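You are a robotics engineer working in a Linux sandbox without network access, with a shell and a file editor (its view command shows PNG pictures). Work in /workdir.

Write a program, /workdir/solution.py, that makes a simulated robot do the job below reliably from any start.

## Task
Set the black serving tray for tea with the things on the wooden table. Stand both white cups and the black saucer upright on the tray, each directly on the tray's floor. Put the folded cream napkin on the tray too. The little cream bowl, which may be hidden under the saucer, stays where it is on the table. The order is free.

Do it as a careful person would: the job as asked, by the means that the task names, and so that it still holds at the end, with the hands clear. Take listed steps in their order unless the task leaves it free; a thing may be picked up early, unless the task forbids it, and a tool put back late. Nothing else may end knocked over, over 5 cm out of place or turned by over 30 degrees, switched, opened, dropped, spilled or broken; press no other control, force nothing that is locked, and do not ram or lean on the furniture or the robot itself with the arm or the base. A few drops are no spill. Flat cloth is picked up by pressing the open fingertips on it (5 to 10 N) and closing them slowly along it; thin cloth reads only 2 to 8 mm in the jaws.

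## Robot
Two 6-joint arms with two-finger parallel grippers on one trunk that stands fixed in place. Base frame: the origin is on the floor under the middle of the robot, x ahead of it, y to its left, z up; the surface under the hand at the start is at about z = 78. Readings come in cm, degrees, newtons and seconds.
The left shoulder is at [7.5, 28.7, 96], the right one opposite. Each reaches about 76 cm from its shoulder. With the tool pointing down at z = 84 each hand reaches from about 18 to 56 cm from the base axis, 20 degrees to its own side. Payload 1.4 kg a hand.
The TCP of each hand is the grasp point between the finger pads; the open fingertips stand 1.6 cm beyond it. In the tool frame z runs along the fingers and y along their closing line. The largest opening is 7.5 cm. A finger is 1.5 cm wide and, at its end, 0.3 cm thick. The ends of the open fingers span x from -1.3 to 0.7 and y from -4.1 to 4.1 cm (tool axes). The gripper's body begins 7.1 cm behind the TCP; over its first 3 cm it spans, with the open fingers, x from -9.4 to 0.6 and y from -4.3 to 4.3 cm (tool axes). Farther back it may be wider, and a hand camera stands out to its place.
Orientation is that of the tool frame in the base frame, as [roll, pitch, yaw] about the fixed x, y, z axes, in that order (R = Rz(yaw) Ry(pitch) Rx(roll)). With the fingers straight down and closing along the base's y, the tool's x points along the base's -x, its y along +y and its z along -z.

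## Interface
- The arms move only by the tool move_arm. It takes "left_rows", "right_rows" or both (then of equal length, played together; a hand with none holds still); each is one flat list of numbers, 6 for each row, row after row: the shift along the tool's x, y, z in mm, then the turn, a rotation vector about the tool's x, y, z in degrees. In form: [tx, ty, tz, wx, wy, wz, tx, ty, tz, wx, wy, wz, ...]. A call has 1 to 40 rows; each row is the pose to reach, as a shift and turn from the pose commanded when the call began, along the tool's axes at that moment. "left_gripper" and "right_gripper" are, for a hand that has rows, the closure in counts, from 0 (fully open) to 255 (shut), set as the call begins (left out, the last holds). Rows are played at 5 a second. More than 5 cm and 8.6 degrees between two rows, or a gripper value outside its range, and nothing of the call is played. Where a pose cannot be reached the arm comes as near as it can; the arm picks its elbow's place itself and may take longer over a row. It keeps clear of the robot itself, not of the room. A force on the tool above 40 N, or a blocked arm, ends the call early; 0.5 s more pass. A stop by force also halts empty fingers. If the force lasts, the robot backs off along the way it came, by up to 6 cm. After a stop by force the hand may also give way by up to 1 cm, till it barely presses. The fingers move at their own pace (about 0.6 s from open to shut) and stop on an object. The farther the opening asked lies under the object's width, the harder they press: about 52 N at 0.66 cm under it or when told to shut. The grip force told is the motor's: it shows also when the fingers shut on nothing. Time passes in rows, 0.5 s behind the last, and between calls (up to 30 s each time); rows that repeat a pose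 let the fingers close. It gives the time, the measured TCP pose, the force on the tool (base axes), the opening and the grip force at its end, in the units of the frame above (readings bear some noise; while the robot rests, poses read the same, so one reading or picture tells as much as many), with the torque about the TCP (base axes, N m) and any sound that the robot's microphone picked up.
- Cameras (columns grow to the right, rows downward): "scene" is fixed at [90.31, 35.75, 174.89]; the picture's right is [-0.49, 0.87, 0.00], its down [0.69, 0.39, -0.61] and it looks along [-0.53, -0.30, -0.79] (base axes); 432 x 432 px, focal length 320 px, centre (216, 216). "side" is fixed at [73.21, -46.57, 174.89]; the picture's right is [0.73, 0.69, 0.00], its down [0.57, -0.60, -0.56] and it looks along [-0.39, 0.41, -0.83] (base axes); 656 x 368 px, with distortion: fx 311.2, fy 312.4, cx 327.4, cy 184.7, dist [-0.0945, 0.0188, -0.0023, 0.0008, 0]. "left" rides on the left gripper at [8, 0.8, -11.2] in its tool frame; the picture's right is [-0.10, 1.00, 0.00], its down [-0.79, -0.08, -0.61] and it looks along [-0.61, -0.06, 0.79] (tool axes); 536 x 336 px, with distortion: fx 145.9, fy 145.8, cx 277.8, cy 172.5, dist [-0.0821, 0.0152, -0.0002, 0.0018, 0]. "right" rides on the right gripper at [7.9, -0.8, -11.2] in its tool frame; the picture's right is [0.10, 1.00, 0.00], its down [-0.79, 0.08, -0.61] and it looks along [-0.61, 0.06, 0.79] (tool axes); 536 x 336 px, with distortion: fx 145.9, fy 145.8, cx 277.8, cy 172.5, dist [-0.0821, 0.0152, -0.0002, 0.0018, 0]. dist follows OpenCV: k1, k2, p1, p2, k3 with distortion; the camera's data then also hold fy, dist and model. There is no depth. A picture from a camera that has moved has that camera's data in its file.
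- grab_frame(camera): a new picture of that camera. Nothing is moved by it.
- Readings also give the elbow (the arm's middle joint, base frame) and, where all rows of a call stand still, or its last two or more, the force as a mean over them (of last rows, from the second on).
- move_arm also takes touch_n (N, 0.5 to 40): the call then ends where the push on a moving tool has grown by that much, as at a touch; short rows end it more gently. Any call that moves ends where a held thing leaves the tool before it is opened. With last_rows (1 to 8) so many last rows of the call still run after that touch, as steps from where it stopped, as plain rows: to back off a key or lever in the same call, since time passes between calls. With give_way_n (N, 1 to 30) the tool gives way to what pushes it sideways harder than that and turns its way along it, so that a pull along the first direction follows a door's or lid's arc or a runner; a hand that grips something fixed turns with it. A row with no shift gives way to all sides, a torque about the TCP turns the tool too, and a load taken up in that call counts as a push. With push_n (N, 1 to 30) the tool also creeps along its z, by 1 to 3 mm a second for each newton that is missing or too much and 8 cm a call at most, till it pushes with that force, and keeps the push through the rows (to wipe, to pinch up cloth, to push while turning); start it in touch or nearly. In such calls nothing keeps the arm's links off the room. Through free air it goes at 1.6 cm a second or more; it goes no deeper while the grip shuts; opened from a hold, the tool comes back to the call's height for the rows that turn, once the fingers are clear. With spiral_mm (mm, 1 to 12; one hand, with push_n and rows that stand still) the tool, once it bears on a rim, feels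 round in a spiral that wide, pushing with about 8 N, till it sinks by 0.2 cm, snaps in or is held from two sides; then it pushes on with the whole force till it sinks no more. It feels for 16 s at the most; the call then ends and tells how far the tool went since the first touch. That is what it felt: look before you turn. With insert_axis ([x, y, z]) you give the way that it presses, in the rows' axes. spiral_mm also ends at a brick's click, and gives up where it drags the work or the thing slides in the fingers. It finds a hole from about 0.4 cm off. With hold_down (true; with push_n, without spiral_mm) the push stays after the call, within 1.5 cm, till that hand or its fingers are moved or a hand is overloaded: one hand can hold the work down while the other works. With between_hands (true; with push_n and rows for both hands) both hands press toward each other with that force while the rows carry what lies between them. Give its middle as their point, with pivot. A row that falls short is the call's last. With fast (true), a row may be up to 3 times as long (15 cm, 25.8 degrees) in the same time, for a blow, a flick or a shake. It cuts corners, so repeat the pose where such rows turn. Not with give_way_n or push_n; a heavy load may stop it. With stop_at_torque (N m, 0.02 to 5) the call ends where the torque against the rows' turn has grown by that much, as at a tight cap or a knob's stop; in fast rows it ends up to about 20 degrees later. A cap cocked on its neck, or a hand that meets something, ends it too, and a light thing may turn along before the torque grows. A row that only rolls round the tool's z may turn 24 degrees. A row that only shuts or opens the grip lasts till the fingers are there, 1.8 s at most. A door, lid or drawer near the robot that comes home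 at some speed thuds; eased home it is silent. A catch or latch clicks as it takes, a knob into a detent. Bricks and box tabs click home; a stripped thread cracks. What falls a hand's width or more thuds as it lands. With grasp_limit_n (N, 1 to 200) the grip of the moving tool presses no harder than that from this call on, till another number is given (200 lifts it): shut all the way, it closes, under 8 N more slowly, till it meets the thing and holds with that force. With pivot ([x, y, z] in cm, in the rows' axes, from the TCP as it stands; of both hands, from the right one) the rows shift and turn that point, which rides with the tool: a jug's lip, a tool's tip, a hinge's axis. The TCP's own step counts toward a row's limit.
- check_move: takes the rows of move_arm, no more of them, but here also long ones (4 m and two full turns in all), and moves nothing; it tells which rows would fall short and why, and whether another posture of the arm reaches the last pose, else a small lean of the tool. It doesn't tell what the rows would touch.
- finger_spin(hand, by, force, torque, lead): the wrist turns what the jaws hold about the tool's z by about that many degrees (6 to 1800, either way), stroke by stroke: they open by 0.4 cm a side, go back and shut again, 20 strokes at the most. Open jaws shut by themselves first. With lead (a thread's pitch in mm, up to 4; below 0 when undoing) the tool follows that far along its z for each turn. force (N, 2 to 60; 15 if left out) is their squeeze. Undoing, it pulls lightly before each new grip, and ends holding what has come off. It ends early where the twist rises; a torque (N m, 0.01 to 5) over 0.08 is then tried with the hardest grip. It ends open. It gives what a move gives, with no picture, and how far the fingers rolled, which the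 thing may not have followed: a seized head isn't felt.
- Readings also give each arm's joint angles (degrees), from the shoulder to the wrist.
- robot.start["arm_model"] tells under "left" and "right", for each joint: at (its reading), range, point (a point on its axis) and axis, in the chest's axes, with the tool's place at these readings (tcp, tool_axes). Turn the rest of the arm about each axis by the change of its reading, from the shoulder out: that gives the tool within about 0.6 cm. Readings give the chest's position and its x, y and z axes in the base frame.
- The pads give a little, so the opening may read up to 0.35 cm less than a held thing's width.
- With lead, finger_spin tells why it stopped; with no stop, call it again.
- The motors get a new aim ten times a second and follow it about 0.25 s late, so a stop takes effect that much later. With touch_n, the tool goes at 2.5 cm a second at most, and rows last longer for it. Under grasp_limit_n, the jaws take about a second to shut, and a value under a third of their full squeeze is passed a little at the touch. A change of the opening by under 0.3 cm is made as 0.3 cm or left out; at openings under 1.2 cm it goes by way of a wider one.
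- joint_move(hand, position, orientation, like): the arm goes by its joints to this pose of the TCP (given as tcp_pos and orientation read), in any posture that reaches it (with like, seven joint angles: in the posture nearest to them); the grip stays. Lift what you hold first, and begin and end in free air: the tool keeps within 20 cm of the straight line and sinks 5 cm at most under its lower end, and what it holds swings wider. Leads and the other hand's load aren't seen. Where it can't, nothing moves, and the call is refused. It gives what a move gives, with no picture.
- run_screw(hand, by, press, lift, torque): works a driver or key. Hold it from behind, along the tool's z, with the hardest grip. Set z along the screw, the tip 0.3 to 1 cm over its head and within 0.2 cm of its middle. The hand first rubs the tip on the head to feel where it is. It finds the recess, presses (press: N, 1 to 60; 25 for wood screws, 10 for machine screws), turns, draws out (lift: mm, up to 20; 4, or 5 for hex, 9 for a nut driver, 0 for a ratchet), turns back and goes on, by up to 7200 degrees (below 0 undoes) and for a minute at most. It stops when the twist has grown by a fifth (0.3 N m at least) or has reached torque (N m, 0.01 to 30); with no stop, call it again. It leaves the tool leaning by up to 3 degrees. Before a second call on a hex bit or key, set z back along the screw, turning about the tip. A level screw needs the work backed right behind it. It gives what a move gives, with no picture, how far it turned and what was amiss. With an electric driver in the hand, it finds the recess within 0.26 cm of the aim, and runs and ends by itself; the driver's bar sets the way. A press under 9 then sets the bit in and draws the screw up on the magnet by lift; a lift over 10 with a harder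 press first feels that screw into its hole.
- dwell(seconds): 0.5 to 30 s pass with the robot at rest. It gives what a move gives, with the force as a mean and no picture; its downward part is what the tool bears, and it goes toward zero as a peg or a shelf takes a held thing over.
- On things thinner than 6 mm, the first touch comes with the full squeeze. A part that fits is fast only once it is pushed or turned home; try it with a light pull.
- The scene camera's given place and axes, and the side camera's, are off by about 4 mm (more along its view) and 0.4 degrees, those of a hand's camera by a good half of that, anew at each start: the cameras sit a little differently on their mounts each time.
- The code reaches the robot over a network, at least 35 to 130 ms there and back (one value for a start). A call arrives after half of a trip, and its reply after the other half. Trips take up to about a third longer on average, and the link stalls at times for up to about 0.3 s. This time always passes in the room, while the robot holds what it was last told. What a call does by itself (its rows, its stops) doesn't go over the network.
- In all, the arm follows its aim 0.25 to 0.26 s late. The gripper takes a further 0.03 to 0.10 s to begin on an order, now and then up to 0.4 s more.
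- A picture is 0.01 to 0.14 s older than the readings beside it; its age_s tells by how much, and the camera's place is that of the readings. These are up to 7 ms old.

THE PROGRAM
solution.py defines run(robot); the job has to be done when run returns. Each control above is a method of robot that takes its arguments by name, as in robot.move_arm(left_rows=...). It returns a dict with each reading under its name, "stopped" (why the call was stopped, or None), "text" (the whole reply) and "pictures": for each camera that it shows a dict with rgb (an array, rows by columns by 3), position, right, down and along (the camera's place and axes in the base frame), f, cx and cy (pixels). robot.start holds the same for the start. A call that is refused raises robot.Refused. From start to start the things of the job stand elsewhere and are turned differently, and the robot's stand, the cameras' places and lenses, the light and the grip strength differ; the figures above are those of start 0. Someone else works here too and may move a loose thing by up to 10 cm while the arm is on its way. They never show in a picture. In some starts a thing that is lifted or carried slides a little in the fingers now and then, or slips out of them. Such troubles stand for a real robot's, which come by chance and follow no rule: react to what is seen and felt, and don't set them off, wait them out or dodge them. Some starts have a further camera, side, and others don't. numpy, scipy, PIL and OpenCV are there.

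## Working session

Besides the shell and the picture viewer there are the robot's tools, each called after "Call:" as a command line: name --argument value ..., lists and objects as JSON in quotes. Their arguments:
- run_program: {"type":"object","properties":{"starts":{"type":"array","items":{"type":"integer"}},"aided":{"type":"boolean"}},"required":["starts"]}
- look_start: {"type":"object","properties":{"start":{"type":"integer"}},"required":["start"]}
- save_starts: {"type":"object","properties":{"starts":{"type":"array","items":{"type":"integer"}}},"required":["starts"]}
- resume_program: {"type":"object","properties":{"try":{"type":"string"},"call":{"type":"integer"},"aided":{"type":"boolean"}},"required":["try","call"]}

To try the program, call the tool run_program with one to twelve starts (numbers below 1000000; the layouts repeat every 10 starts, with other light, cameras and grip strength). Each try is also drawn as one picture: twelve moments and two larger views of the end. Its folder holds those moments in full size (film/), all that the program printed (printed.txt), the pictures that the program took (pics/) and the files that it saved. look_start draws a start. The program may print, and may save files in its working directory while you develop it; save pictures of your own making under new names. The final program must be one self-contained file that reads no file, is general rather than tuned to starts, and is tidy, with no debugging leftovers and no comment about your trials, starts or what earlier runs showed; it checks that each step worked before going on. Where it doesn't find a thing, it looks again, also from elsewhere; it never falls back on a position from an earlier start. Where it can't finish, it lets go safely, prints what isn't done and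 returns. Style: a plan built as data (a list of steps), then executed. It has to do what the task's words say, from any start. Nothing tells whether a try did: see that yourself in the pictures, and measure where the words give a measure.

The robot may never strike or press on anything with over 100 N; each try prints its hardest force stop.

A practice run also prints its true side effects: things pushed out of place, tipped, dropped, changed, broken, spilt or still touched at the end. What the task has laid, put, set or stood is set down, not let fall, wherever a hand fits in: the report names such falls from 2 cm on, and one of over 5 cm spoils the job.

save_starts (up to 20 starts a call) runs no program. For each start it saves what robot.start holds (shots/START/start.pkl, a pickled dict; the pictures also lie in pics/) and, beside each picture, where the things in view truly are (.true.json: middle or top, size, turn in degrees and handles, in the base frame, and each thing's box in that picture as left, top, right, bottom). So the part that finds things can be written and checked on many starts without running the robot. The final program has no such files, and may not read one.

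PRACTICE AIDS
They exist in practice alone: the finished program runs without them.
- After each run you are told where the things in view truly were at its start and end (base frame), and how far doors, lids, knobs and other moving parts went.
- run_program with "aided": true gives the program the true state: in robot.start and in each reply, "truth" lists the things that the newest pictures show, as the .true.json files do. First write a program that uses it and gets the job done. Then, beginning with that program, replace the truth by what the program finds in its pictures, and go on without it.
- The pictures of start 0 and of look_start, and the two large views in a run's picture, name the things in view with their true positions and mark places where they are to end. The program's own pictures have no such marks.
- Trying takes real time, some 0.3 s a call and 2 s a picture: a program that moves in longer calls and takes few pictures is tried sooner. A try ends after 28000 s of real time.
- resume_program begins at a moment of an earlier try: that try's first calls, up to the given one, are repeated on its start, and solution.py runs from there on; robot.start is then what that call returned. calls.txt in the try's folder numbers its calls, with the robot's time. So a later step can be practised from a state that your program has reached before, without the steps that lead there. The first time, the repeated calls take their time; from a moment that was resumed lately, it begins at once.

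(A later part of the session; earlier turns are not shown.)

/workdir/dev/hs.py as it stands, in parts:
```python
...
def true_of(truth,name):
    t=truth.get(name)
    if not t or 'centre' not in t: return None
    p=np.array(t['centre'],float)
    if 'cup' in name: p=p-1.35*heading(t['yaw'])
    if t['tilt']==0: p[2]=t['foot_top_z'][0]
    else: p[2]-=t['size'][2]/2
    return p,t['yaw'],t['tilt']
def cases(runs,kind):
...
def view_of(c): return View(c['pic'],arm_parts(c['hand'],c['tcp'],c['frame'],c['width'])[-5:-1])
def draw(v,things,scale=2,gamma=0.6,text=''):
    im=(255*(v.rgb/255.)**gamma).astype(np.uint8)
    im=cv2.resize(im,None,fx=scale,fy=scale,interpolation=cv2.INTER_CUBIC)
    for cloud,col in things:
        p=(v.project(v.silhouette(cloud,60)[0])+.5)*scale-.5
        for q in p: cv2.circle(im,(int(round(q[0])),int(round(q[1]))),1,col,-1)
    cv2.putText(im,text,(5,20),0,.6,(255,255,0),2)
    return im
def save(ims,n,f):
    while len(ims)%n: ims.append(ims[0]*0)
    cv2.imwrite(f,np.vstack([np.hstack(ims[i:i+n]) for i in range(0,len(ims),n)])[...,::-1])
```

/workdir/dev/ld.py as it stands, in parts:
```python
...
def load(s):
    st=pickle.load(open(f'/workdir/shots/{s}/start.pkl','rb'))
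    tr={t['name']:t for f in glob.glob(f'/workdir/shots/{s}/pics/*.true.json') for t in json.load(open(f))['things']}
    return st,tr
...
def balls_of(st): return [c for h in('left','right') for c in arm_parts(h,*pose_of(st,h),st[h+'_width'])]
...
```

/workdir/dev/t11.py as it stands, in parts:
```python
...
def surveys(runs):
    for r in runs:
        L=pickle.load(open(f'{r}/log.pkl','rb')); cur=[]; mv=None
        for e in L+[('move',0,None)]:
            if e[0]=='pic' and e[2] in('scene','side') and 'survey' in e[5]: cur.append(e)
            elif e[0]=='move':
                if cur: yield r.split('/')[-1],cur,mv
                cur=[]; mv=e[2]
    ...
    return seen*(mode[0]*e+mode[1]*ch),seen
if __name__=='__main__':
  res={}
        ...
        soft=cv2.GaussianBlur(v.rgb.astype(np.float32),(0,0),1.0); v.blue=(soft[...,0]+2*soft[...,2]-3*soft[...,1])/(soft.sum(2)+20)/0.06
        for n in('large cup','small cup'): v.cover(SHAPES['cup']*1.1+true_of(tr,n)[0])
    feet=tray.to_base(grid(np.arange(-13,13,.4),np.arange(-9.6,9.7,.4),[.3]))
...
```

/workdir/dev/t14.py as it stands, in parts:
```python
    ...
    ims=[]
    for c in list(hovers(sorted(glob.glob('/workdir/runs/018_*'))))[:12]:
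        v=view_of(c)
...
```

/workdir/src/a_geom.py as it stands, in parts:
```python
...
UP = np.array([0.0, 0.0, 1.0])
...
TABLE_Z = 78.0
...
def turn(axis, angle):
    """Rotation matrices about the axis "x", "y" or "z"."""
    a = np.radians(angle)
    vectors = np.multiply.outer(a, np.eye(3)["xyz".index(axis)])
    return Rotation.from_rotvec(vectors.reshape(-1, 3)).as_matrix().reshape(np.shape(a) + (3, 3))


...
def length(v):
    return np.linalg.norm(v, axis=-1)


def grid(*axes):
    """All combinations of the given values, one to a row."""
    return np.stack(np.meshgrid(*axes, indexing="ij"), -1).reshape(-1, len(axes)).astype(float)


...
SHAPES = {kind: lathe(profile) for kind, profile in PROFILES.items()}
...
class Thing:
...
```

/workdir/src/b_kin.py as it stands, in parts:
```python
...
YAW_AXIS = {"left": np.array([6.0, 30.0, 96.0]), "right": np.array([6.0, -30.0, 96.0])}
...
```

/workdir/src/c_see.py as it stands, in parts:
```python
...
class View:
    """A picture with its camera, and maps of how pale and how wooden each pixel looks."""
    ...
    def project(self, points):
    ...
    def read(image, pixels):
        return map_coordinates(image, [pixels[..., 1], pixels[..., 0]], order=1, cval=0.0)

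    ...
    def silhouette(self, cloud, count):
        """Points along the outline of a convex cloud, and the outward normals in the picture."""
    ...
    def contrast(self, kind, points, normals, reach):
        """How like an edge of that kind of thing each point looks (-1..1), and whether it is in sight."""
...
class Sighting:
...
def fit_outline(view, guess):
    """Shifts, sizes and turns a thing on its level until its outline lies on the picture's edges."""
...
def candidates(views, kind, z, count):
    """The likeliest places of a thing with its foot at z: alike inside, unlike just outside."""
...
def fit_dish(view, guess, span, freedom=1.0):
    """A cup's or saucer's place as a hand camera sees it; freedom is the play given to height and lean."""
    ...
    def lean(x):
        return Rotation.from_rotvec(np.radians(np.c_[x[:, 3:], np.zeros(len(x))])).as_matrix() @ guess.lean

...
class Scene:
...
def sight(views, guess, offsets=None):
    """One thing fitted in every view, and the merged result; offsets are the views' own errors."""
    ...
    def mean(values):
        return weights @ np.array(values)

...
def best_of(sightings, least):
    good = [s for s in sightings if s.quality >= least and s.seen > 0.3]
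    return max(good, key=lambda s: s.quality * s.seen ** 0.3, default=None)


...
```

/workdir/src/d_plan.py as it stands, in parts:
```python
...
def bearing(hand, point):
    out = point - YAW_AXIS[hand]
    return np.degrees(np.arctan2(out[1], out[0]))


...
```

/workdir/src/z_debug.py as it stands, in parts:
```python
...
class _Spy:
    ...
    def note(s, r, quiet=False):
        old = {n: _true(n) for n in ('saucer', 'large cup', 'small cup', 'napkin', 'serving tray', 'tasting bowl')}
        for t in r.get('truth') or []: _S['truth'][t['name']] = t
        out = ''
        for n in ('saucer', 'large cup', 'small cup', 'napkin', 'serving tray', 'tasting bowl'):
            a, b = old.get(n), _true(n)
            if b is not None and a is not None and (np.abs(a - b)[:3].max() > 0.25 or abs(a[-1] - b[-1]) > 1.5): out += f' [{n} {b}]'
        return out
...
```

```bash
cd /workdir; cat > dev/t16.py <<'E'
exec(open('/workdir/dev/hs.py').read())
ims=[]
for c in cases(['/workdir/runs/018_start9','/workdir/runs/018_start6'],'saucer'):
    if (c['run'][-1],c['n']) not in [('9',6),('9',8),('9',10),('6',7),('6',9)]: continue
    v=view_of(c)
    if c['tcp'][2]>88: s=hi=fit_dish(v,Thing('saucer',c['guess'].copy()),3.5)
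    else: s=fit_dish(v,hi.thing,1.4,0.2)
    th=s.thing
    im=draw(v,[(SHAPES['saucer']@th.lean.T+th.foot,(255,0,0)),(SHAPES['saucer']@hi.thing.lean.T+hi.thing.foot,(0,255,0))],scale=4)
    m=(v.project(th.foot+2*UP)*4).astype(int)
    ims.append(im[m[1]-300:m[1]+300,m[0]-160:m[0]+160])
save(ims,5,'/workdir/pics/m1.png')
E
python3 dev/t16.py
```

```text
(no output)
```

View /workdir/pics/m1.png

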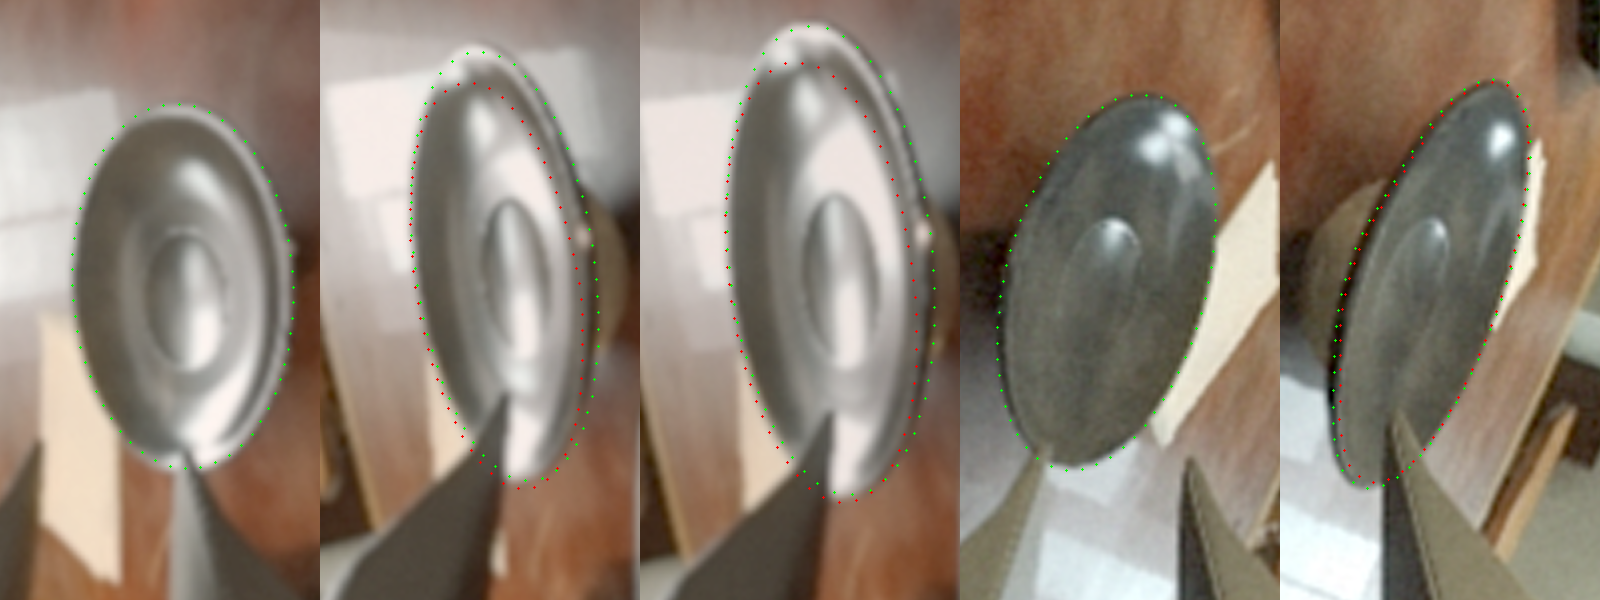

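```bash
cd /workdir; cat > dev/ds.py <<'E'
exec(open('/workdir/dev/t11.py').read().split("def feat")[0])
def dataset(pattern='01[678]_*',starts=range(20)):
    for s in starts:
        st,tr=load(s)
        yield f'S{s}',[st['pictures'][n] for n in('scene','side') if n in st['pictures']],balls_of(st),tr
    for r,ps,mv in surveys(sorted(glob.glob('/workdir/runs/'+pattern))):
        if r in('017_start0','017_start5','018_start9') and 12<ps[0][1]<100 and r!='018_start9': continue
        if mv is None: continue
        yield f'{r}:{ps[0][1]}',[p[3] for p in ps[:2]],balls_of(mv),ps[-1][4]
E
cat > dev/t17.py <<'E'
exec(open('/workdir/dev/ds.py').read())
import multiprocessing as mp
def job(a):
    name,pics,balls,tr=a; out=[]
    for k in (1,2):
        views=[View(p,balls) for p in pics[:k]]
        tray=best_of([sight(views,g) for g in candidates(views,'tray',TABLE_Z,2)],0.42)
        offsets=np.array([(fit.thing.foot-tray.thing.foot)*(fit.quality>0.42 and fit.seen>0.5) for fit in tray.fits])
        for g in candidates(views,'cup',TABLE_Z,9):
            cup=sight(views,g,offsets); bowl=sight(views,replace(g,kind='bowl'),offsets)
            lab='junk'
            for n in('large cup','small cup','tasting bowl','napkin'):
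                t=true_of(tr,n)
                if t and length((t[0]-g.foot)[:2])<(9 if n=='napkin' else 5): lab=n
            if max(cup.quality,bowl.quality)>0.45: out.append((name,k,lab,g.foot,cup,bowl))
    return out
if __name__=='__main__':
    D=list(dataset()); print(len(D))
    with mp.Pool(2) as p: R=sum(p.map(job,D),[])
    pickle.dump(R,open('/workdir/dev/rounds.pkl','wb'))
    for lab in('large cup','small cup','tasting bowl','napkin','junk'):
        rs=[r for r in R if r[2]==lab]
        print(lab,len(rs),'cupq',np.percentile([r[4].quality for r in rs],[0,5,50,95,100]),'bowlq',np.percentile([r[5].quality for r in rs],[0,5,50,95,100]))
    for r in R:
        if r[2]=='junk' and max(r[4].quality,r[5].quality)>0.52: print(r[0],r[1],r[3],'cup %.2f %.2f'%(r[4].quality,r[4].seen),[round(f.quality,2) for f in r[4].fits],'bowl %.2f'%r[5].quality)
E
time python3 dev/t17.py
```

```text
111multiprocessing.pool.RemoteTraceback: 
"""
Traceback (most recent call last):
  File "/workdir/dev/t17.py", line 13, in job
    t=true_of(tr,n)
  File "<string>", line 7, in true_of
KeyError: 'tilt'
"""

The above exception was the direct cause of the following exception:

Traceback (most recent call last):
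  File "/workdir/dev/t17.py", line 19, in <module>
    with mp.Pool(2) as p: R=sum(p.map(job,D),[])
                                ~~~~~^^^^^^^
KeyError: 'tilt'

real	0m1.783s
user	0m2.561s
sys	0m0.474s
```

```bash
cd /workdir; python3 - <<'E'
s=open('dev/hs.py').read()
s=s.replace("    p=np.array(t['centre'],float)\n","    if name=='napkin': return np.r_[np.mean(t['corners'],0)[:2],78],0,0\n    p=np.array(t['centre'],float)\n",1)
open('dev/hs.py','w').write(s)
E
export OMP_NUM_THREADS=1 OPENBLAS_NUM_THREADS=1; time python3 dev/t17.py
```

```text
111
large cup 305 cupq [0.52 0.73 0.78 0.82 0.83] bowlq [0.27 0.33 0.46 0.63 0.72]
small cup 224 cupq [0.66 0.73 0.8  0.83 0.84] bowlq [0.36 0.58 0.7  0.79 0.81]
tasting bowl 123 cupq [0.37 0.41 0.69 0.84 0.85] bowlq [0.49 0.55 0.84 0.85 0.86]
napkin 132 cupq [0.4  0.45 0.48 0.52 0.53] bowlq [0.3  0.37 0.41 0.52 0.56]
junk 103 cupq [0.18 0.43 0.75 0.81 0.82] bowlq [0.32 0.32 0.5  0.68 0.84]
S2 2 [ 36. -40.  78.] cup 0.77 1.00 [np.float64(0.75), np.float64(0.78)] bowl 0.43
S6 1 [42.5 28.5 78. ] cup 0.77 1.00 [np.float64(0.77)] bowl 0.32
S6 2 [42.5 27.5 78. ] cup 0.81 1.00 [np.float64(0.21), np.float64(0.81)] bowl 0.65
S7 1 [ 18.5 -11.   78. ] cup 0.56 0.43 [np.float64(0.56)] bowl 0.56
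S8 2 [71.5 60.  78. ] cup 0.53 0.35 [np.float64(0.57), np.float64(0.33)] bowl 0.61
S9 2 [ 24.5 -47.5  78. ] cup 0.78 1.00 [np.float64(0.78), np.float64(0.24)] bowl 0.56
S10 2 [ 29.5 -35.5  78. ] cup 0.80 1.00 [np.float64(0.28), np.float64(0.8)] bowl 0.57
S11 2 [ 22.  -51.5  78. ] cup 0.79 1.00 [np.float64(0.13), np.float64(0.79)] bowl 0.58
S12 1 [ 35.5 -40.   78. ] cup 0.82 1.00 [np.float64(0.82)] bowl 0.48
S12 2 [ 37. -39.  78.] cup 0.82 1.00 [np.float64(0.82), np.float64(0.26)] bowl 0.48
S13 2 [ 21.5 -33.   78. ] cup 0.76 1.00 [np.float64(0.75), np.float64(0.77)] bowl 0.57
S14 1 [ 36. -23.  78.] cup 0.77 1.00 [np.float64(0.77)] bowl 0.51
S14 2 [ 38. -23.  78.] cup 0.78 1.00 [np.float64(0.77), np.float64(0.78)] bowl 0.49
S14 2 [58.5 41.5 78. ] cup 0.71 1.00 [np.float64(0.11), np.float64(0.71)] bowl 0.56
S15 2 [ 28.5 -35.   78. ] cup 0.73 1.00 [np.float64(0.28), np.float64(0.73)] bowl 0.48
S16 2 [ 29.  -28.5  78. ] cup 0.79 1.00 [np.float64(0.8), np.float64(0.79)] bowl 0.54
S18 1 [49.5 31.5 78. ] cup 0.80 1.00 [np.float64(0.8)] bowl 0.61
S19 2 [ 22. -42.  78.] cup 0.77 1.00 [np.float64(0.77), np.float64(0.28)] bowl 0.42
S19 2 [36.5 46.5 78. ] cup 0.81 1.00 [np.float64(0.19), np.float64(0.81)] bowl 0.63
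016_start2:3 2 [ 35.5 -40.   78. ] cup 0.77 1.00 [np.float64(0.76), np.float64(0.78)] bowl 0.38
017_start4:3 2 [ 37.5 -25.5  78. ] cup 0.76 1.00 [np.float64(0.79), np.float64(0.7)] bowl 0.32
017_start4:24 2 [ 37.5 -25.5  78. ] cup 0.75 1.00 [np.float64(0.79), np.float64(0.7)] bowl 0.36
017_start4:37 2 [ 37.5 -25.5  78. ] cup 0.76 1.00 [np.float64(0.79), np.float64(0.7)] bowl 0.34
017_start4:72 2 [ 37.5 -25.5  78. ] cup 0.75 1.00 [np.float64(0.79), np.float64(0.7)] bowl 0.33
017_start4:83 2 [ 37.5 -25.5  78. ] cup 0.75 1.00 [np.float64(0.79), np.float64(0.7)] bowl 0.35
018_start14:3 1 [ 36.5 -23.   78. ] cup 0.77 1.00 [np.float64(0.77)] bowl 0.51
018_start14:3 2 [ 38. -23.  78.] cup 0.78 1.00 [np.float64(0.77), np.float64(0.78)] bowl 0.49
018_start14:3 2 [58.5 41.5 78. ] cup 0.72 1.00 [np.float64(0.21), np.float64(0.72)] bowl 0.56
018_start14:3 2 [ 26.5 -21.   78. ] cup 0.77 1.00 [np.float64(0.77), np.float64(0.21)] bowl 0.45
018_start14:26 1 [ 36.5 -23.   78. ] cup 0.77 1.00 [np.float64(0.77)] bowl 0.50
018_start14:26 2 [ 38. -23.  78.] cup 0.78 1.00 [np.float64(0.77), np.float64(0.78)] bowl 0.49
018_start14:26 2 [ 58.5 -30.   78. ] cup 0.47 1.00 [np.float64(0.4), np.float64(0.49)] bowl 0.84
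018_start14:26 2 [58.5 41.5 78. ] cup 0.72 1.00 [np.float64(0.09), np.float64(0.72)] bowl 0.56
018_start14:37 1 [ 36.5 -23.   78. ] cup 0.77 1.00 [np.float64(0.77)] bowl 0.51
018_start14:37 2 [ 38. -23.  78.] cup 0.78 1.00 [np.float64(0.77), np.float64(0.78)] bowl 0.49
018_start14:37 2 [ 58.5 -30.   78. ] cup 0.39 1.00 [np.float64(0.39), np.float64(0.39)] bowl 0.84
018_start14:37 2 [58.5 41.5 78. ] cup 0.71 1.00 [np.float64(0.35), np.float64(0.72)] bowl 0.56
018_start14:37 2 [ 26.5 -21.   78. ] cup 0.77 1.00 [np.float64(0.77), np.float64(0.23)] bowl 0.45
018_start14:72 1 [ 36.5 -23.   78. ] cup 0.77 1.00 [np.float64(0.77)] bowl 0.50
018_start14:72 2 [ 38. -23.  78.] cup 0.78 1.00 [np.float64(0.77), np.float64(0.79)] bowl 0.49
018_start14:72 2 [ 58.5 -30.   78. ] cup 0.48 1.00 [np.float64(0.39), np.float64(0.5)] bowl 0.84
018_start14:94 1 [ 36.5 -23.   78. ] cup 0.77 1.00 [np.float64(0.77)] bowl 0.51
018_start14:94 2 [ 38. -23.  78.] cup 0.78 1.00 [np.float64(0.77), np.float64(0.78)] bowl 0.49
018_start14:94 2 [ 58.5 -30.   78. ] cup 0.48 1.00 [np.float64(0.39), np.float64(0.5)] bowl 0.83
018_start14:113 2 [25.5  7.  78. ] cup 0.76 1.00 [np.float64(0.78), np.float64(0.72)] bowl 0.47
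018_start14:113 2 [ 58.5 -30.   78. ] cup 0.48 1.00 [np.float64(0.39), np.float64(0.5)] bowl 0.84
018_start6:3 1 [42.5 28.5 78. ] cup 0.77 1.00 [np.float64(0.77)] bowl 0.32
018_start6:3 2 [42.5 27.5 78. ] cup 0.81 1.00 [np.float64(0.19), np.float64(0.81)] bowl 0.68
018_start6:18 1 [42.5 28.5 78. ] cup 0.77 1.00 [np.float64(0.77)] bowl 0.32
018_start6:39 1 [42.5 28.5 78. ] cup 0.77 1.00 [np.float64(0.77)] bowl 0.32
018_start6:50 1 [42.5 28.5 78. ] cup 0.77 1.00 [np.float64(0.77)] bowl 0.32
018_start6:50 2 [42.5 27.5 78. ] cup 0.81 1.00 [np.float64(0.19), np.float64(0.81)] bowl 0.68
018_start6:84 1 [42.5 28.5 78. ] cup 0.77 1.00 [np.float64(0.77)] bowl 0.32
018_start6:105 1 [42.5 28.5 78. ] cup 0.77 1.00 [np.float64(0.77)] bowl 0.33
018_start6:105 2 [42.5 27.5 78. ] cup 0.81 1.00 [np.float64(0.18), np.float64(0.81)] bowl 0.68
018_start8:3 2 [71.5 60.  78. ] cup 0.61 0.26 [np.float64(0.64), np.float64(0.32)] bowl 0.59
018_start8:24 2 [71.5 60.  78. ] cup 0.61 0.26 [np.float64(0.64), np.float64(0.32)] bowl 0.58
018_start8:35 2 [71.5 60.  78. ] cup 0.59 0.31 [np.float64(0.64), np.float64(0.33)] bowl 0.65
018_start8:67 2 [71.5 60.  78. ] cup 0.51 0.34 [np.float64(0.55), np.float64(0.32)] bowl 0.60
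018_start8:75 2 [71.5 60.  78. ] cup 0.59 0.32 [np.float64(0.65), np.float64(0.33)] bowl 0.61
018_start8:97 2 [71.5 60.  78. ] cup 0.60 0.29 [np.float64(0.65), np.float64(0.32)] bowl 0.65
018_start8:117 2 [71.5 60.  78. ] cup 0.52 0.37 [np.float64(0.57), np.float64(0.33)] bowl 0.65
018_start9:3 2 [ 24.5 -47.5  78. ] cup 0.78 1.00 [np.float64(0.78), np.float64(0.25)] bowl 0.57
018_start9:14 2 [ 24.5 -47.5  78. ] cup 0.78 1.00 [np.float64(0.78), np.float64(0.24)] bowl 0.54
018_start9:23 2 [ 24.5 -47.5  78. ] cup 0.78 1.00 [np.float64(0.78), np.float64(0.24)] bowl 0.57
018_start9:34 2 [ 24.5 -47.5  78. ] cup 0.78 1.00 [np.float64(0.78), np.float64(0.23)] bowl 0.59
018_start9:42 2 [ 24.5 -47.5  78. ] cup 0.78 1.00 [np.float64(0.78), np.float64(0.25)] bowl 0.56
018_start9:53 2 [ 24.5 -47.5  78. ] cup 0.78 1.00 [np.float64(0.78), np.float64(0.24)] bowl 0.59
018_start9:65 2 [ 24.5 -47.5  78. ] cup 0.78 1.00 [np.float64(0.78), np.float64(0.25)] bowl 0.57
018_start9:100 2 [ 24.5 -47.5  78. ] cup 0.78 1.00 [np.float64(0.78), np.float64(0.22)] bowl 0.60
018_start9:121 2 [ 24.5 -47.5  78. ] cup 0.78 1.00 [np.float64(0.78), np.float64(0.24)] bowl 0.55
real	1m24.696s
user	2m45.865s
sys	0m0.335s
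```

```bash
cd /workdir; grep -E "SCENE|Trying|Not done" runs/018_start8/printed.txt | tr -s ' ' | cut -c1-420 | tail -9; cat > dev/t18.py <<'E'
exec(open('/workdir/dev/ds.py').read())
R=pickle.load(open('/workdir/dev/rounds.pkl','rb'))
for r in R:
    if r[0] in('018_start8:117',) or (r[2] in('large cup','small cup') and r[4].quality<0.7) or (r[2]=='tasting bowl' and r[5].quality<0.7): print(r[0],r[1],r[2],r[3],r[4].thing.foot,'cup %.2f %.2f'%(r[4].quality,r[4].seen),[round(float(f.quality),2) for f in r[4].fits],'bowl %.2f'%r[5].quality)
E
python3 dev/t18.py
```

```text
Trying to stand the second cup on the tray: no way to bring the cup to its place.
120 | SCENE | tray[58.8 -4.4 78. ] e[ 0.6 -0.6 0. ] y0 | saucer[69.8 -1.3 78.3] e[ 0.4 -0.8 0. ] | napkin[ 53. -10.4 78.3] e[ 0.8 -0.3] h[10.2 5.5] y175 | bowl[ 53.5 -40.1 78. ] e[ 0.5 -0.1 0. ] | cup[51.1 4.5 78.3] e[ 0.6 -0.2 0. ] y2 | cup[68.7 59.1 78. ] e[18.2 54.3 -0.3] y-13
Trying to stand the second cup on the tray: no way to bring the cup to its place.
122 | SCENE | tray[58.7 -4.2 78. ] e[ 0.5 -0.4 -0. ] y1 | saucer[70.1 -1. 78.3] e[ 0.7 -0.5 -0. ] | napkin[ 52.5 -10.4 78.3] e[ 0.3 -0.3] h[9.7 5.5] y175 | bowl[ 53.5 -40.2 78. ] e[ 0.5 -0.2 0. ] | cup[51.1 4.4 78.3] e[ 0.6 -0.3 0. ] y2 | cup[69.8 59.3 78. ] e[19.3 54.5 -0.3] y-13
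Trying to stand the second cup on the tray: no way to bring the cup to its place.
124 | SCENE | tray[58.7 -4.2 78. ] e[ 0.5 -0.4 0. ] y1 | saucer[70. -1.4 78.3] e[ 0.6 -0.9 0. ] | napkin[ 52.5 -10.4 78.3] e[ 0.3 -0.3] h[9.7 5.5] y175 | bowl[ 53.5 -40.2 78. ] e[ 0.5 -0.2 -0. ] | cup[51.1 4.4 78.3] e[ 0.6 -0.3 0. ] y2 | cup[69. 59.1 78. ] e[18.6 54.3 -0.3] y-13
Trying to stand the second cup on the tray: no way to bring the cup to its place.
126 | SCENE | tray[58.8 -4.4 78. ] e[ 0.6 -0.6 0. ] y0 | saucer[70.2 -1.3 78.3] e[ 0.8 -0.8 0. ] | napkin[ 53. -10.4 78.3] e[ 0.8 -0.3] h[10.2 5.5] y175 | bowl[ 53.5 -40.1 78. ] e[ 0.5 -0.1 0. ] | cup[51.1 4.5 78.3] e[ 0.6 -0.2 0. ] y2 | cup[68.9 58.6 78. ] e[18.4 53.9 -0.3] y-13
Not done: stand the second cup on the tray.
016_start2:3 1 tasting bowl [ 47.5 -43.   78. ] [ 50.87 -41.48  78.  ] cup 0.44 1.00 [0.44] bowl 0.53
016_start2:98 1 small cup [55.5 11.  78. ] [55.68 10.9  78.  ] cup 0.66 1.00 [0.66] bowl 0.58
016_start2:98 2 small cup [55.  11.5 78. ] [55.61 11.05 78.  ] cup 0.69 1.00 [0.66, 0.71] bowl 0.61
016_start2:117 1 small cup [55.5 11.  78. ] [55.67 10.9  78.  ] cup 0.66 1.00 [0.66] bowl 0.58
016_start2:117 2 small cup [55.5 11.  78. ] [55.6  10.96 78.  ] cup 0.69 1.00 [0.66, 0.71] bowl 0.55
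017_start3:118 2 small cup [61.5  5.  78. ] [61.04  4.72 78.  ] cup 0.70 1.00 [0.72, 0.67] bowl 0.60
017_start5:112 2 tasting bowl [ 54. -41.  78.] [ 54.31 -42.73  78.  ] cup 0.41 1.00 [0.4, 0.41] bowl 0.51
017_start5:144 2 tasting bowl [ 54. -41.  78.] [ 54.32 -42.65  78.  ] cup 0.41 1.00 [0.41, 0.41] bowl 0.49
017_start5:158 2 tasting bowl [ 54. -41.  78.] [ 54.24 -42.72  78.  ] cup 0.41 1.00 [0.41, 0.41] bowl 0.51
017_start5:176 1 large cup [ 56.5 -14.   78. ] [ 56.67 -14.41  78.  ] cup 0.68 1.00 [0.68] bowl 0.65
017_start5:176 2 tasting bowl [ 54. -41.  78.] [ 54.32 -42.51  78.  ] cup 0.41 1.00 [0.41, 0.41] bowl 0.51
017_start5:197 1 large cup [ 56.5 -14.   78. ] [ 56.67 -14.4   78.  ] cup 0.68 1.00 [0.68] bowl 0.65
017_start5:197 2 tasting bowl [ 54. -41.  78.] [ 54.32 -42.68  78.  ] cup 0.40 1.00 [0.4, 0.41] bowl 0.49
017_start5:211 1 large cup [ 56.5 -14.   78. ] [ 56.67 -14.39  78.  ] cup 0.68 1.00 [0.68] bowl 0.65
017_start5:211 2 tasting bowl [ 54. -41.  78.] [ 54.24 -42.58  78.  ] cup 0.41 1.00 [0.41, 0.41] bowl 0.50
018_start8:117 1 tasting bowl [ 55. -39.  78.] [ 55.3  -39.01  78.  ] cup 0.61 1.00 [0.61] bowl 0.84
018_start8:117 1 small cup [50.5  4.5 78. ] [51.2   4.31 78.  ] cup 0.80 1.00 [0.8] bowl 0.66
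018_start8:117 1 napkin [50.5 -9.5 78. ] [51.99 -9.06 78.  ] cup 0.46 1.00 [0.46] bowl 0.41
018_start8:117 1 large cup [ 67.5 -15.   78. ] [ 68.01 -14.23  78.  ] cup 0.70 1.00 [0.7] bowl 0.33
018_start8:117 2 tasting bowl [ 54.5 -40.   78. ] [ 54.39 -40.91  78.  ] cup 0.78 1.00 [0.44, 0.81] bowl 0.84
018_start8:117 2 small cup [50.   4.5 78. ] [50.91  4.52 78.  ] cup 0.79 1.00 [0.8, 0.77] bowl 0.65
018_start8:117 2 napkin [ 50. -10.  78.] [ 50.67 -11.24  78.  ] cup 0.48 1.00 [0.46, 0.49] bowl 0.42
018_start8:117 2 junk [71.5 60.  78. ] [69.1  59.07 78.  ] cup 0.52 0.37 [0.57, 0.33] bowl 0.65
018_start9:141 1 large cup [53.5  0.5 78. ] [53.42  1.24 78.  ] cup 0.52 1.00 [0.52] bowl 0.36
```

```bash
cd /workdir; cat > dev/t19.py <<'E'
exec(open('/workdir/dev/ds.py').read())
ims=[]
for name,pics,balls,tr in dataset('018_start[89]',[]):
    if name not in('018_start8:117','018_start9:141'): continue
    views=[View(p,balls) for p in pics]
    print(name,[str(g.foot) for g in candidates(views,'cup',TABLE_Z,9)])
    t=true_of(tr,'large cup'); print(t)
    s=sight(views,Thing('cup',t[0])); print([f.quality for f in s.fits])
    for v,f in zip(views,s.fits):
        im=draw(v,[(SHAPES['cup']+f.thing.foot,(255,0,0))],scale=5,gamma=0.8)
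        m=(v.project(true_of(tr,'serving tray')[0])*5).astype(int)
        ims.append(im[m[1]-350:m[1]+350,m[0]-400:m[0]+400])
save(ims,2,'/workdir/pics/m1.png')
E
python3 dev/t19.py
```

```text
018_start8:117 ['[ 54.5 -40.   78. ]', '[50.   4.5 78. ]', '[ 50. -10.  78.]', '[ 61.  -11.5  78. ]', '[80.  59.5 78. ]', '[71.5 60.  78. ]', '[87.5 35.  78. ]', '[57.5 60.  78. ]', '[90. 57. 78.]']
(array([ 67.54, -13.93,  78.3 ]), 38.0, 0)
[np.float64(0.6975280897957938), np.float64(0.6503283636910575)]
018_start9:141 ['[49.5 13.  78. ]', '[40.  -8.5 78. ]', '[53.5  1.5 78. ]', '[49. -8. 78.]', '[88. 60. 78.]', '[85. 30. 78.]', '[23. 41. 78.]', '[81. 60. 78.]', '[ 61. -39.  78.]']
(array([53.24,  2.67, 78.3 ]), 157.0, 0)
[np.float64(0.525226524897984), np.float64(0.7758805411202567)]
```

View /workdir/pics/m1.png

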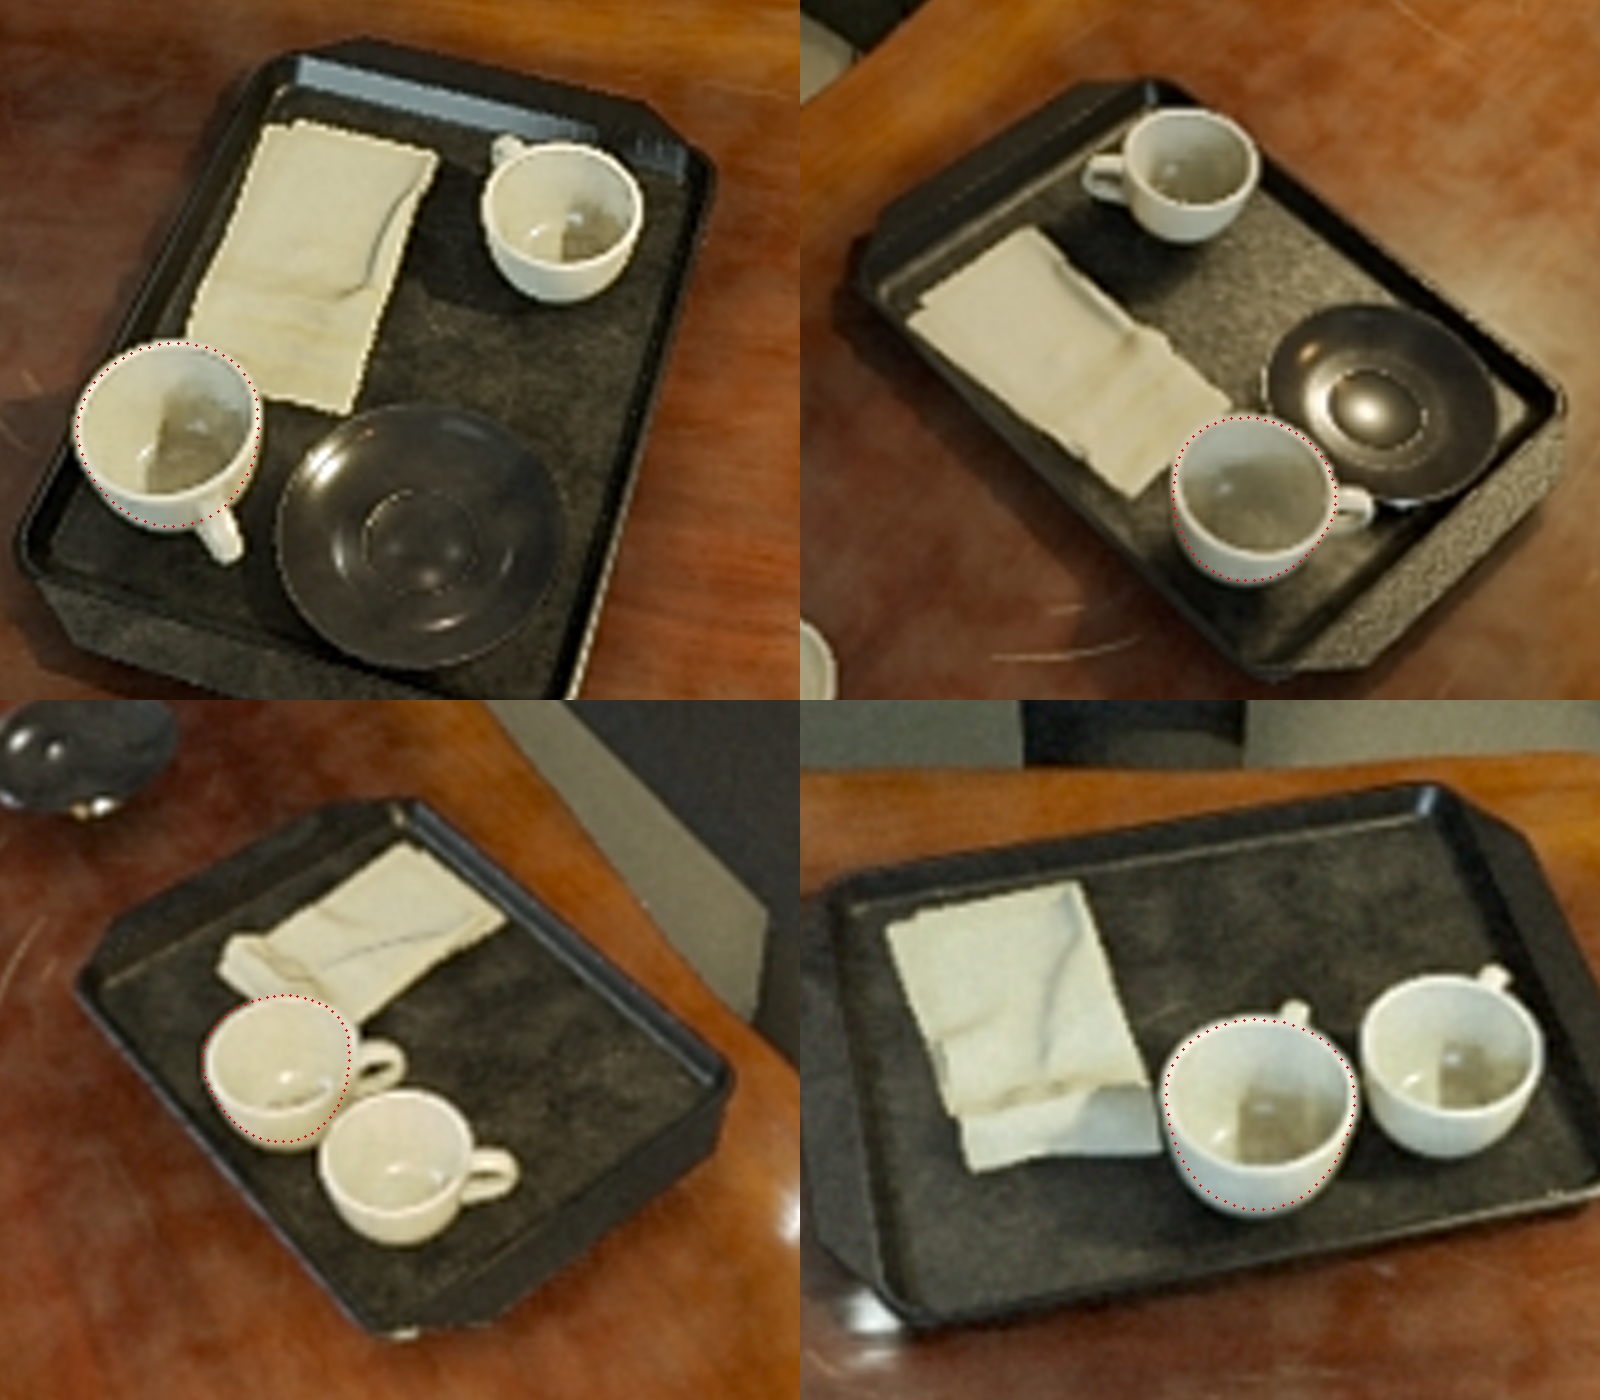

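```bash
cd /workdir; cat > dev/t20.py <<'E'
exec(open('/workdir/dev/hs.py').read())
import re
rows=[]
for r in sorted(glob.glob(sys.argv[1] if len(sys.argv)>1 else '/workdir/runs/01[678]_*')):
    L=pickle.load(open(f'{r}/log.pkl','rb'))
    first=None; last=None; pic=None; mv=None
    for i,e in enumerate(L):
        if e[0]=='move': mv=e[2]
        if e[0]=='pic':
            pic=e
            if 'survey' in e[5]: first=None
        if e[0]=='dish':
            names=['saucer'] if e[2]=='saucer' else ['large cup','small cup']
            if first is None:
                n=min(names,key=lambda n:length(true_of(pic[4],n)[0]-e[3])); first=(e[3],e[4],n,true_of(pic[4],n)[0],pic[2])
            last=(e[4],true_of(pic[4],first[2])[0])
        if e[0]=='hover':
            nxt=next(x for x in L[i:] if x[0]=='pic' and 'survey' in x[5])
            t=true_of(nxt[4],first[2])[0]
            f=first[1] if first[2]=='saucer' else last[0]
            eh=f-last[1]; ec=first[0]-first[3]
            mvs=[x for x in L[i:] if x[0]=='move'][:4]
            h=first[4]
            k=next(j for j,x in enumerate(mvs) if x[2][h+'_finger_force']<3 or j==3)
            tcp=np.array(mvs[k-1][2][h+'_tcp_pos']); pred=tcp-turn('z',e[4])@e[5]
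            b0,b1=bearing(h,last[1]),bearing(h,t)
            R0,R1=turn('z',b0),turn('z',b1)
            print(r[-10:].ljust(11),first[2][:6],h[0],'ec',ec[:2],'| eh pick(rad,tan)',(eh@R0)[:2],'r%.0f'%length((last[1]-YAW_AXIS[h])[:2]),'| eh place',((pred-t)@R1)[:2],'r%.0f'%length((t-YAW_AXIS[h])[:2]),'| reading-aim',((pred-e[3])@R1)[:2],'| true-aim',(t-e[3])[:2])
            rows.append(np.r_[(eh@R0)[:2],((pred-t)@R1)[:2],((pred-e[3])@R1)[:2],ec[:2]])
rows=np.array(rows); print(rows.mean(0),rows.std(0)); print(np.corrcoef(rows[:,0],rows[:,2])[0,1],np.corrcoef(rows[:,1],rows[:,3])[0,1]); print((rows[:,2:4]-rows[:,:2]).mean(0),(rows[:,2:4]-rows[:,:2]).std(0))
E
python3 dev/t20.py
```

```text
018_start0  saucer r ec [-0.11 -0.65] | eh pick(rad,tan) [-0.21 -0.76] r47 | eh place [ 0.67 -0.91] r64 | reading-aim [ 0.71 -0.01] | true-aim [-0.61  0.66]
018_start0  small  l ec [-0.1 -0.4] | eh pick(rad,tan) [0.56 0.83] r39 | eh place [ 0.67 -0.44] r32 | reading-aim [0.5  0.08] | true-aim [-0.    0.55]
018_start0  large  r ec [-0.31 -0.52] | eh pick(rad,tan) [-0.62 -0.45] r28 | eh place [-1.06 -0.59] r44 | reading-aim [-0.06  0.08] | true-aim [0.01 1.2 ]
18_start14  saucer r ec [1.27 1.11] | eh pick(rad,tan) [0.14 1.34] r47 | eh place [0.67 0.1 ] r51 | reading-aim [0.6  0.07] | true-aim [-0.02 -0.07]
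18_start14  small  l ec [0.5  0.74] | eh pick(rad,tan) [ 0.73 -0.27] r54 | eh place [ 0.16 -0.6 ] r49 | reading-aim [0.1  0.01] | true-aim [0.15 0.59]
18_start14  large  r ec [1.1  0.78] | eh pick(rad,tan) [-0.94 -1.34] r26 | eh place [-0.97 -1.79] r40 | reading-aim [ 0.04 -0.09] | true-aim [-0.75  1.83]
018_start5  saucer r ec [ 0.27 -0.19] | eh pick(rad,tan) [ 0.   -0.38] r48 | eh place [ 0.02 -1.  ] r60 | reading-aim [0.74 0.07] | true-aim [0.3  1.26]
018_start5  large  r ec [ 0.25 -0.23] | eh pick(rad,tan) [-0.8   0.13] r27 | eh place [-0.62 -0.5 ] r42 | reading-aim [-0.02  0.01] | true-aim [0.33 0.71]
018_start5  small  l ec [ 0.15 -0.38] | eh pick(rad,tan) [0.56 0.57] r47 | eh place [0.33 0.51] r62 | reading-aim [ 0.49 -0.07] | true-aim [-0.1  -0.59]
018_start6  saucer r ec [ 0.04 -0.3 ] | eh pick(rad,tan) [0.58 0.97] r47 | eh place [ 1.29 -0.47] r70 | reading-aim [ 0.78 -0.11] | true-aim [-0.62  0.03]
018_start6  large  r ec [-0.17 -0.26] | eh pick(rad,tan) [-1.55  0.13] r28 | eh place [-0.88 -0.96] r64 | reading-aim [0.53 0.03] | true-aim [0.88 1.48]
018_start6  small  l ec [ 0.15 -0.26] | eh pick(rad,tan) [0.38 0.44] r33 | eh place [ 0.55 -1.39] r46 | reading-aim [ 0.04 -0.05] | true-aim [0.06 1.43]
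018_start7  saucer r ec [-0.62  0.07] | eh pick(rad,tan) [-0.28  0.33] r48 | eh place [0.83 0.59] r51 | reading-aim [0.95 0.08] | true-aim [ 0.4  -0.34]
018_start7  large  r ec [-0.86  0.04] | eh pick(rad,tan) [-0.38 -0.17] r30 | eh place [0.1  0.23] r38 | reading-aim [ 0.11 -0.21] | true-aim [ 0.31 -0.31]
018_start7  small  l ec [-0.57  0.48] | eh pick(rad,tan) [-0.37 -0.68] r38 | eh place [-0.95 -0.03] r38 | reading-aim [-0.07 -0.06] | true-aim [ 0.66 -0.57]
018_start8  saucer r ec [ 0.52 -0.19] | eh pick(rad,tan) [ 0.53 -0.42] r48 | eh place [-0.08  0.34] r70 | reading-aim [1.01 0.07] | true-aim [1.11 0.21]
018_start8  small  l ec [ 0.69 -0.45] | eh pick(rad,tan) [ 1.36 -0.28] r34 | eh place [ 0.2  -1.04] r51 | reading-aim [ 0.19 -0.06] | true-aim [0.48 0.86]
018_start8  large  r ec [ 0.48 -0.14] | eh pick(rad,tan) [ 0.72 -0.23] r31 | eh place [ 0.4  -0.14] r64 | reading-aim [ 0.78 -0.05] | true-aim [0.34 0.19]
018_start9  small  l ec [-0.16 -0.32] | eh pick(rad,tan) [-0.11 -1.18] r35 | eh place [-0.31  0.63] r48 | reading-aim [-0.05 -0.  ] | true-aim [ 0.02 -0.68]
018_start9  large  r ec [-0.16 -0.86] | eh pick(rad,tan) [-1.33  0.83] r25 | eh place [-0.03 -0.66] r57 | reading-aim [ 0.61 -0.02] | true-aim [0.16 0.89]
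[-0.05 -0.03  0.05 -0.41  0.4  -0.01  0.12 -0.1 ] [0.73 0.7  0.65 0.66 0.36 0.08 0.53 0.49]
0.5987464724512547 0.1627171921401355
[ 0.1  -0.38] [0.62 0.88]
```

```bash
cd /workdir; cat > dev/t21.py <<'E'
exec(open('/workdir/dev/hs.py').read())
def carries(runs):
  for r in runs:
    L=pickle.load(open(f'{r}/log.pkl','rb')); mv=None; pics=[]
    for e in L:
        if e[0]=='move': mv=e[2]; pics=[]
        if e[0]=='pic' and e[2] in('scene','side'): pics.append(e)
        if e[0]=='hover' and pics:
            h='left' if mv['left_finger_force']>3 else 'right'
            pred=np.array(mv[h+'_tcp_pos'])-turn('z',e[4])@e[5]
            names=['saucer'] if e[2]=='saucer' else ['large cup','small cup']
            t=min([true_of(pics[-1][4],n) for n in names],key=lambda t:length(t[0]-pred))
            yield r[-10:],e[2],pred,t,[p[3] for p in pics],mv,pics[-1][4]
if __name__=='__main__':
  ims=[]
  for name,kind,pred,t,pics,mv,tr in carries(sorted(glob.glob('/workdir/runs/018_*'))):
    views=[View(p,balls_of(mv)) for p in pics]
    tt=true_of(tr,'serving tray'); tray=Thing('tray',tt[0],tt[1])
    line=f'{name} {kind:6} reading err {pred-t[0]} tilt {t[2]}'
    for v in views:
        v2=View(pics[views.index(v)],balls_of(mv)+[SHAPES[kind]*1.1+pred])
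        off=fit_outline(v2,tray).thing.foot-tray.foot
        feet=pred+off+grid(np.arange(-3,3.1,.3),np.arange(-3,3.1,.3),[0])
        p,n=v.silhouette(SHAPES[kind]+pred,72)
        val,seen=v.contrast('faint' if kind=='saucer' else kind,p-pred+feet[:,None],n,1.2 if kind=='saucer' else 1.6)
        sc=val.sum(1)/np.maximum(seen.sum(1),36); i=sc.argmax()
        line+=' | %s q%.2f s%.2f'%((feet[i]-off-t[0])[:2],sc[i],seen[i].mean())
        im=draw(v,[(SHAPES[kind]+feet[i],(255,0,0))],scale=3,gamma=0.8)
        m=(v.project(pred)*3).astype(int); ims.append(im[m[1]-100:m[1]+100,m[0]-100:m[0]+100])
    print(line)
  save(ims,8,'/workdir/pics/m1.png')
E
python3 dev/t21.py
```

```text
018_start0 saucer reading err [ 1.23 -0.23  0.21] tilt 9 | [ 0.03 -0.23] q0.28 s0.89 | [-0.57  0.37] q0.27 s0.82
018_start0 cup    reading err [ 0.59 -0.51  0.24] tilt 2 | [-0.31  0.09] q0.74 s0.62 | [-0.01  0.69] q0.72 s0.76
018_start0 cup    reading err [-0.17 -1.03  0.01] tilt 1 | [-0.77  0.47] q0.73 s0.56 | [ 0.13 -0.13] q0.46 s0.29
18_start14 saucer reading err [ 0.25  0.48 -0.06] tilt 7 | [-0.05  0.18] q0.19 s0.82 | [3.25 3.48] q0.09 s0.25
18_start14 cup    reading err [ 0.13 -0.55 -0.05] tilt 2 | [-0.47  0.05] q0.71 s0.72 | [-1.07  0.65] q0.65 s0.78
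18_start14 cup    reading err [ 0.72 -1.9   0.65] tilt 4 | [ 0.12 -0.1 ] q0.75 s0.76 | [-0.18 -0.4 ] q0.72 s0.79
018_start5 saucer reading err [ 0.26 -0.96  0.03] tilt 5 | [-0.64  0.24] q0.40 s0.88 | [0.26 0.24] q0.31 s0.89
018_start5 cup    reading err [-0.53 -0.61  0.26] tilt 1 | [ 0.37 -0.01] q0.57 s0.79 | [ 0.37 -0.61] q0.51 s0.33
018_start5 cup    reading err [ 0.7  -0.16  0.96] tilt 3 | [ 0.1  -0.46] q0.64 s0.69 | [0.1  0.44] q0.78 s0.68
018_start6 saucer reading err [ 1.14  0.21 -0.8 ] tilt 6 | [-0.66  0.81] q0.24 s0.86 | [-0.36 -0.39] q0.30 s0.86
018_start6 cup    reading err [ 0.18 -0.35  0.12] tilt 6 | [ 0.18 -0.05] q0.52 s0.79 | [-0.12 -0.35] q0.77 s0.65
018_start6 cup    reading err [-0.14 -1.22  0.56] tilt 5 | [ 0.46 -0.32] q0.73 s0.82 | [ 0.76 -0.02] q0.54 s0.62
018_start7 saucer reading err [0.62 1.04 1.07] tilt 6 | [0.02 0.44] q0.41 s0.86 | [ 1.22 -1.36] q0.24 s0.82
018_start7 cup    reading err [-0.39  0.29  0.44] tilt 3 | [ 2.01 -2.71] q0.18 s0.44 | [0.21 0.29] q0.73 s0.72
018_start7 cup    reading err [-0.58  0.92  0.63] tilt 6 | [-0.58  0.62] q0.53 s0.39 | [ 0.92 -0.28] q0.64 s0.43
018_start8 saucer reading err [-0.21  0.31  0.01] tilt 1 | [0.09 0.01] q0.30 s0.92 | [-0.81  0.01] q0.21 s0.85
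018_start8 cup    reading err [-0.36 -0.96  0.65] tilt 4 | [ 0.84 -0.06] q0.60 s0.46 | [ 0.24 -0.66] q0.71 s0.62
018_start8 cup    reading err [0.77 0.34 0.23] tilt 2 | [-0.13  0.04] q0.67 s0.72 | [ 0.77 -0.26] q0.39 s0.75
018_start9 cup    reading err [0.03 0.64 0.23] tilt 2 | [-0.27  0.04] q0.73 s0.69 | [0.03 0.04] q0.82 s0.51
018_start9 cup    reading err [ 0.46 -0.23 -0.35] tilt 3 | [-0.14 -0.23] q0.51 s0.67 | [-0.44  0.67] q0.78 s0.54
```

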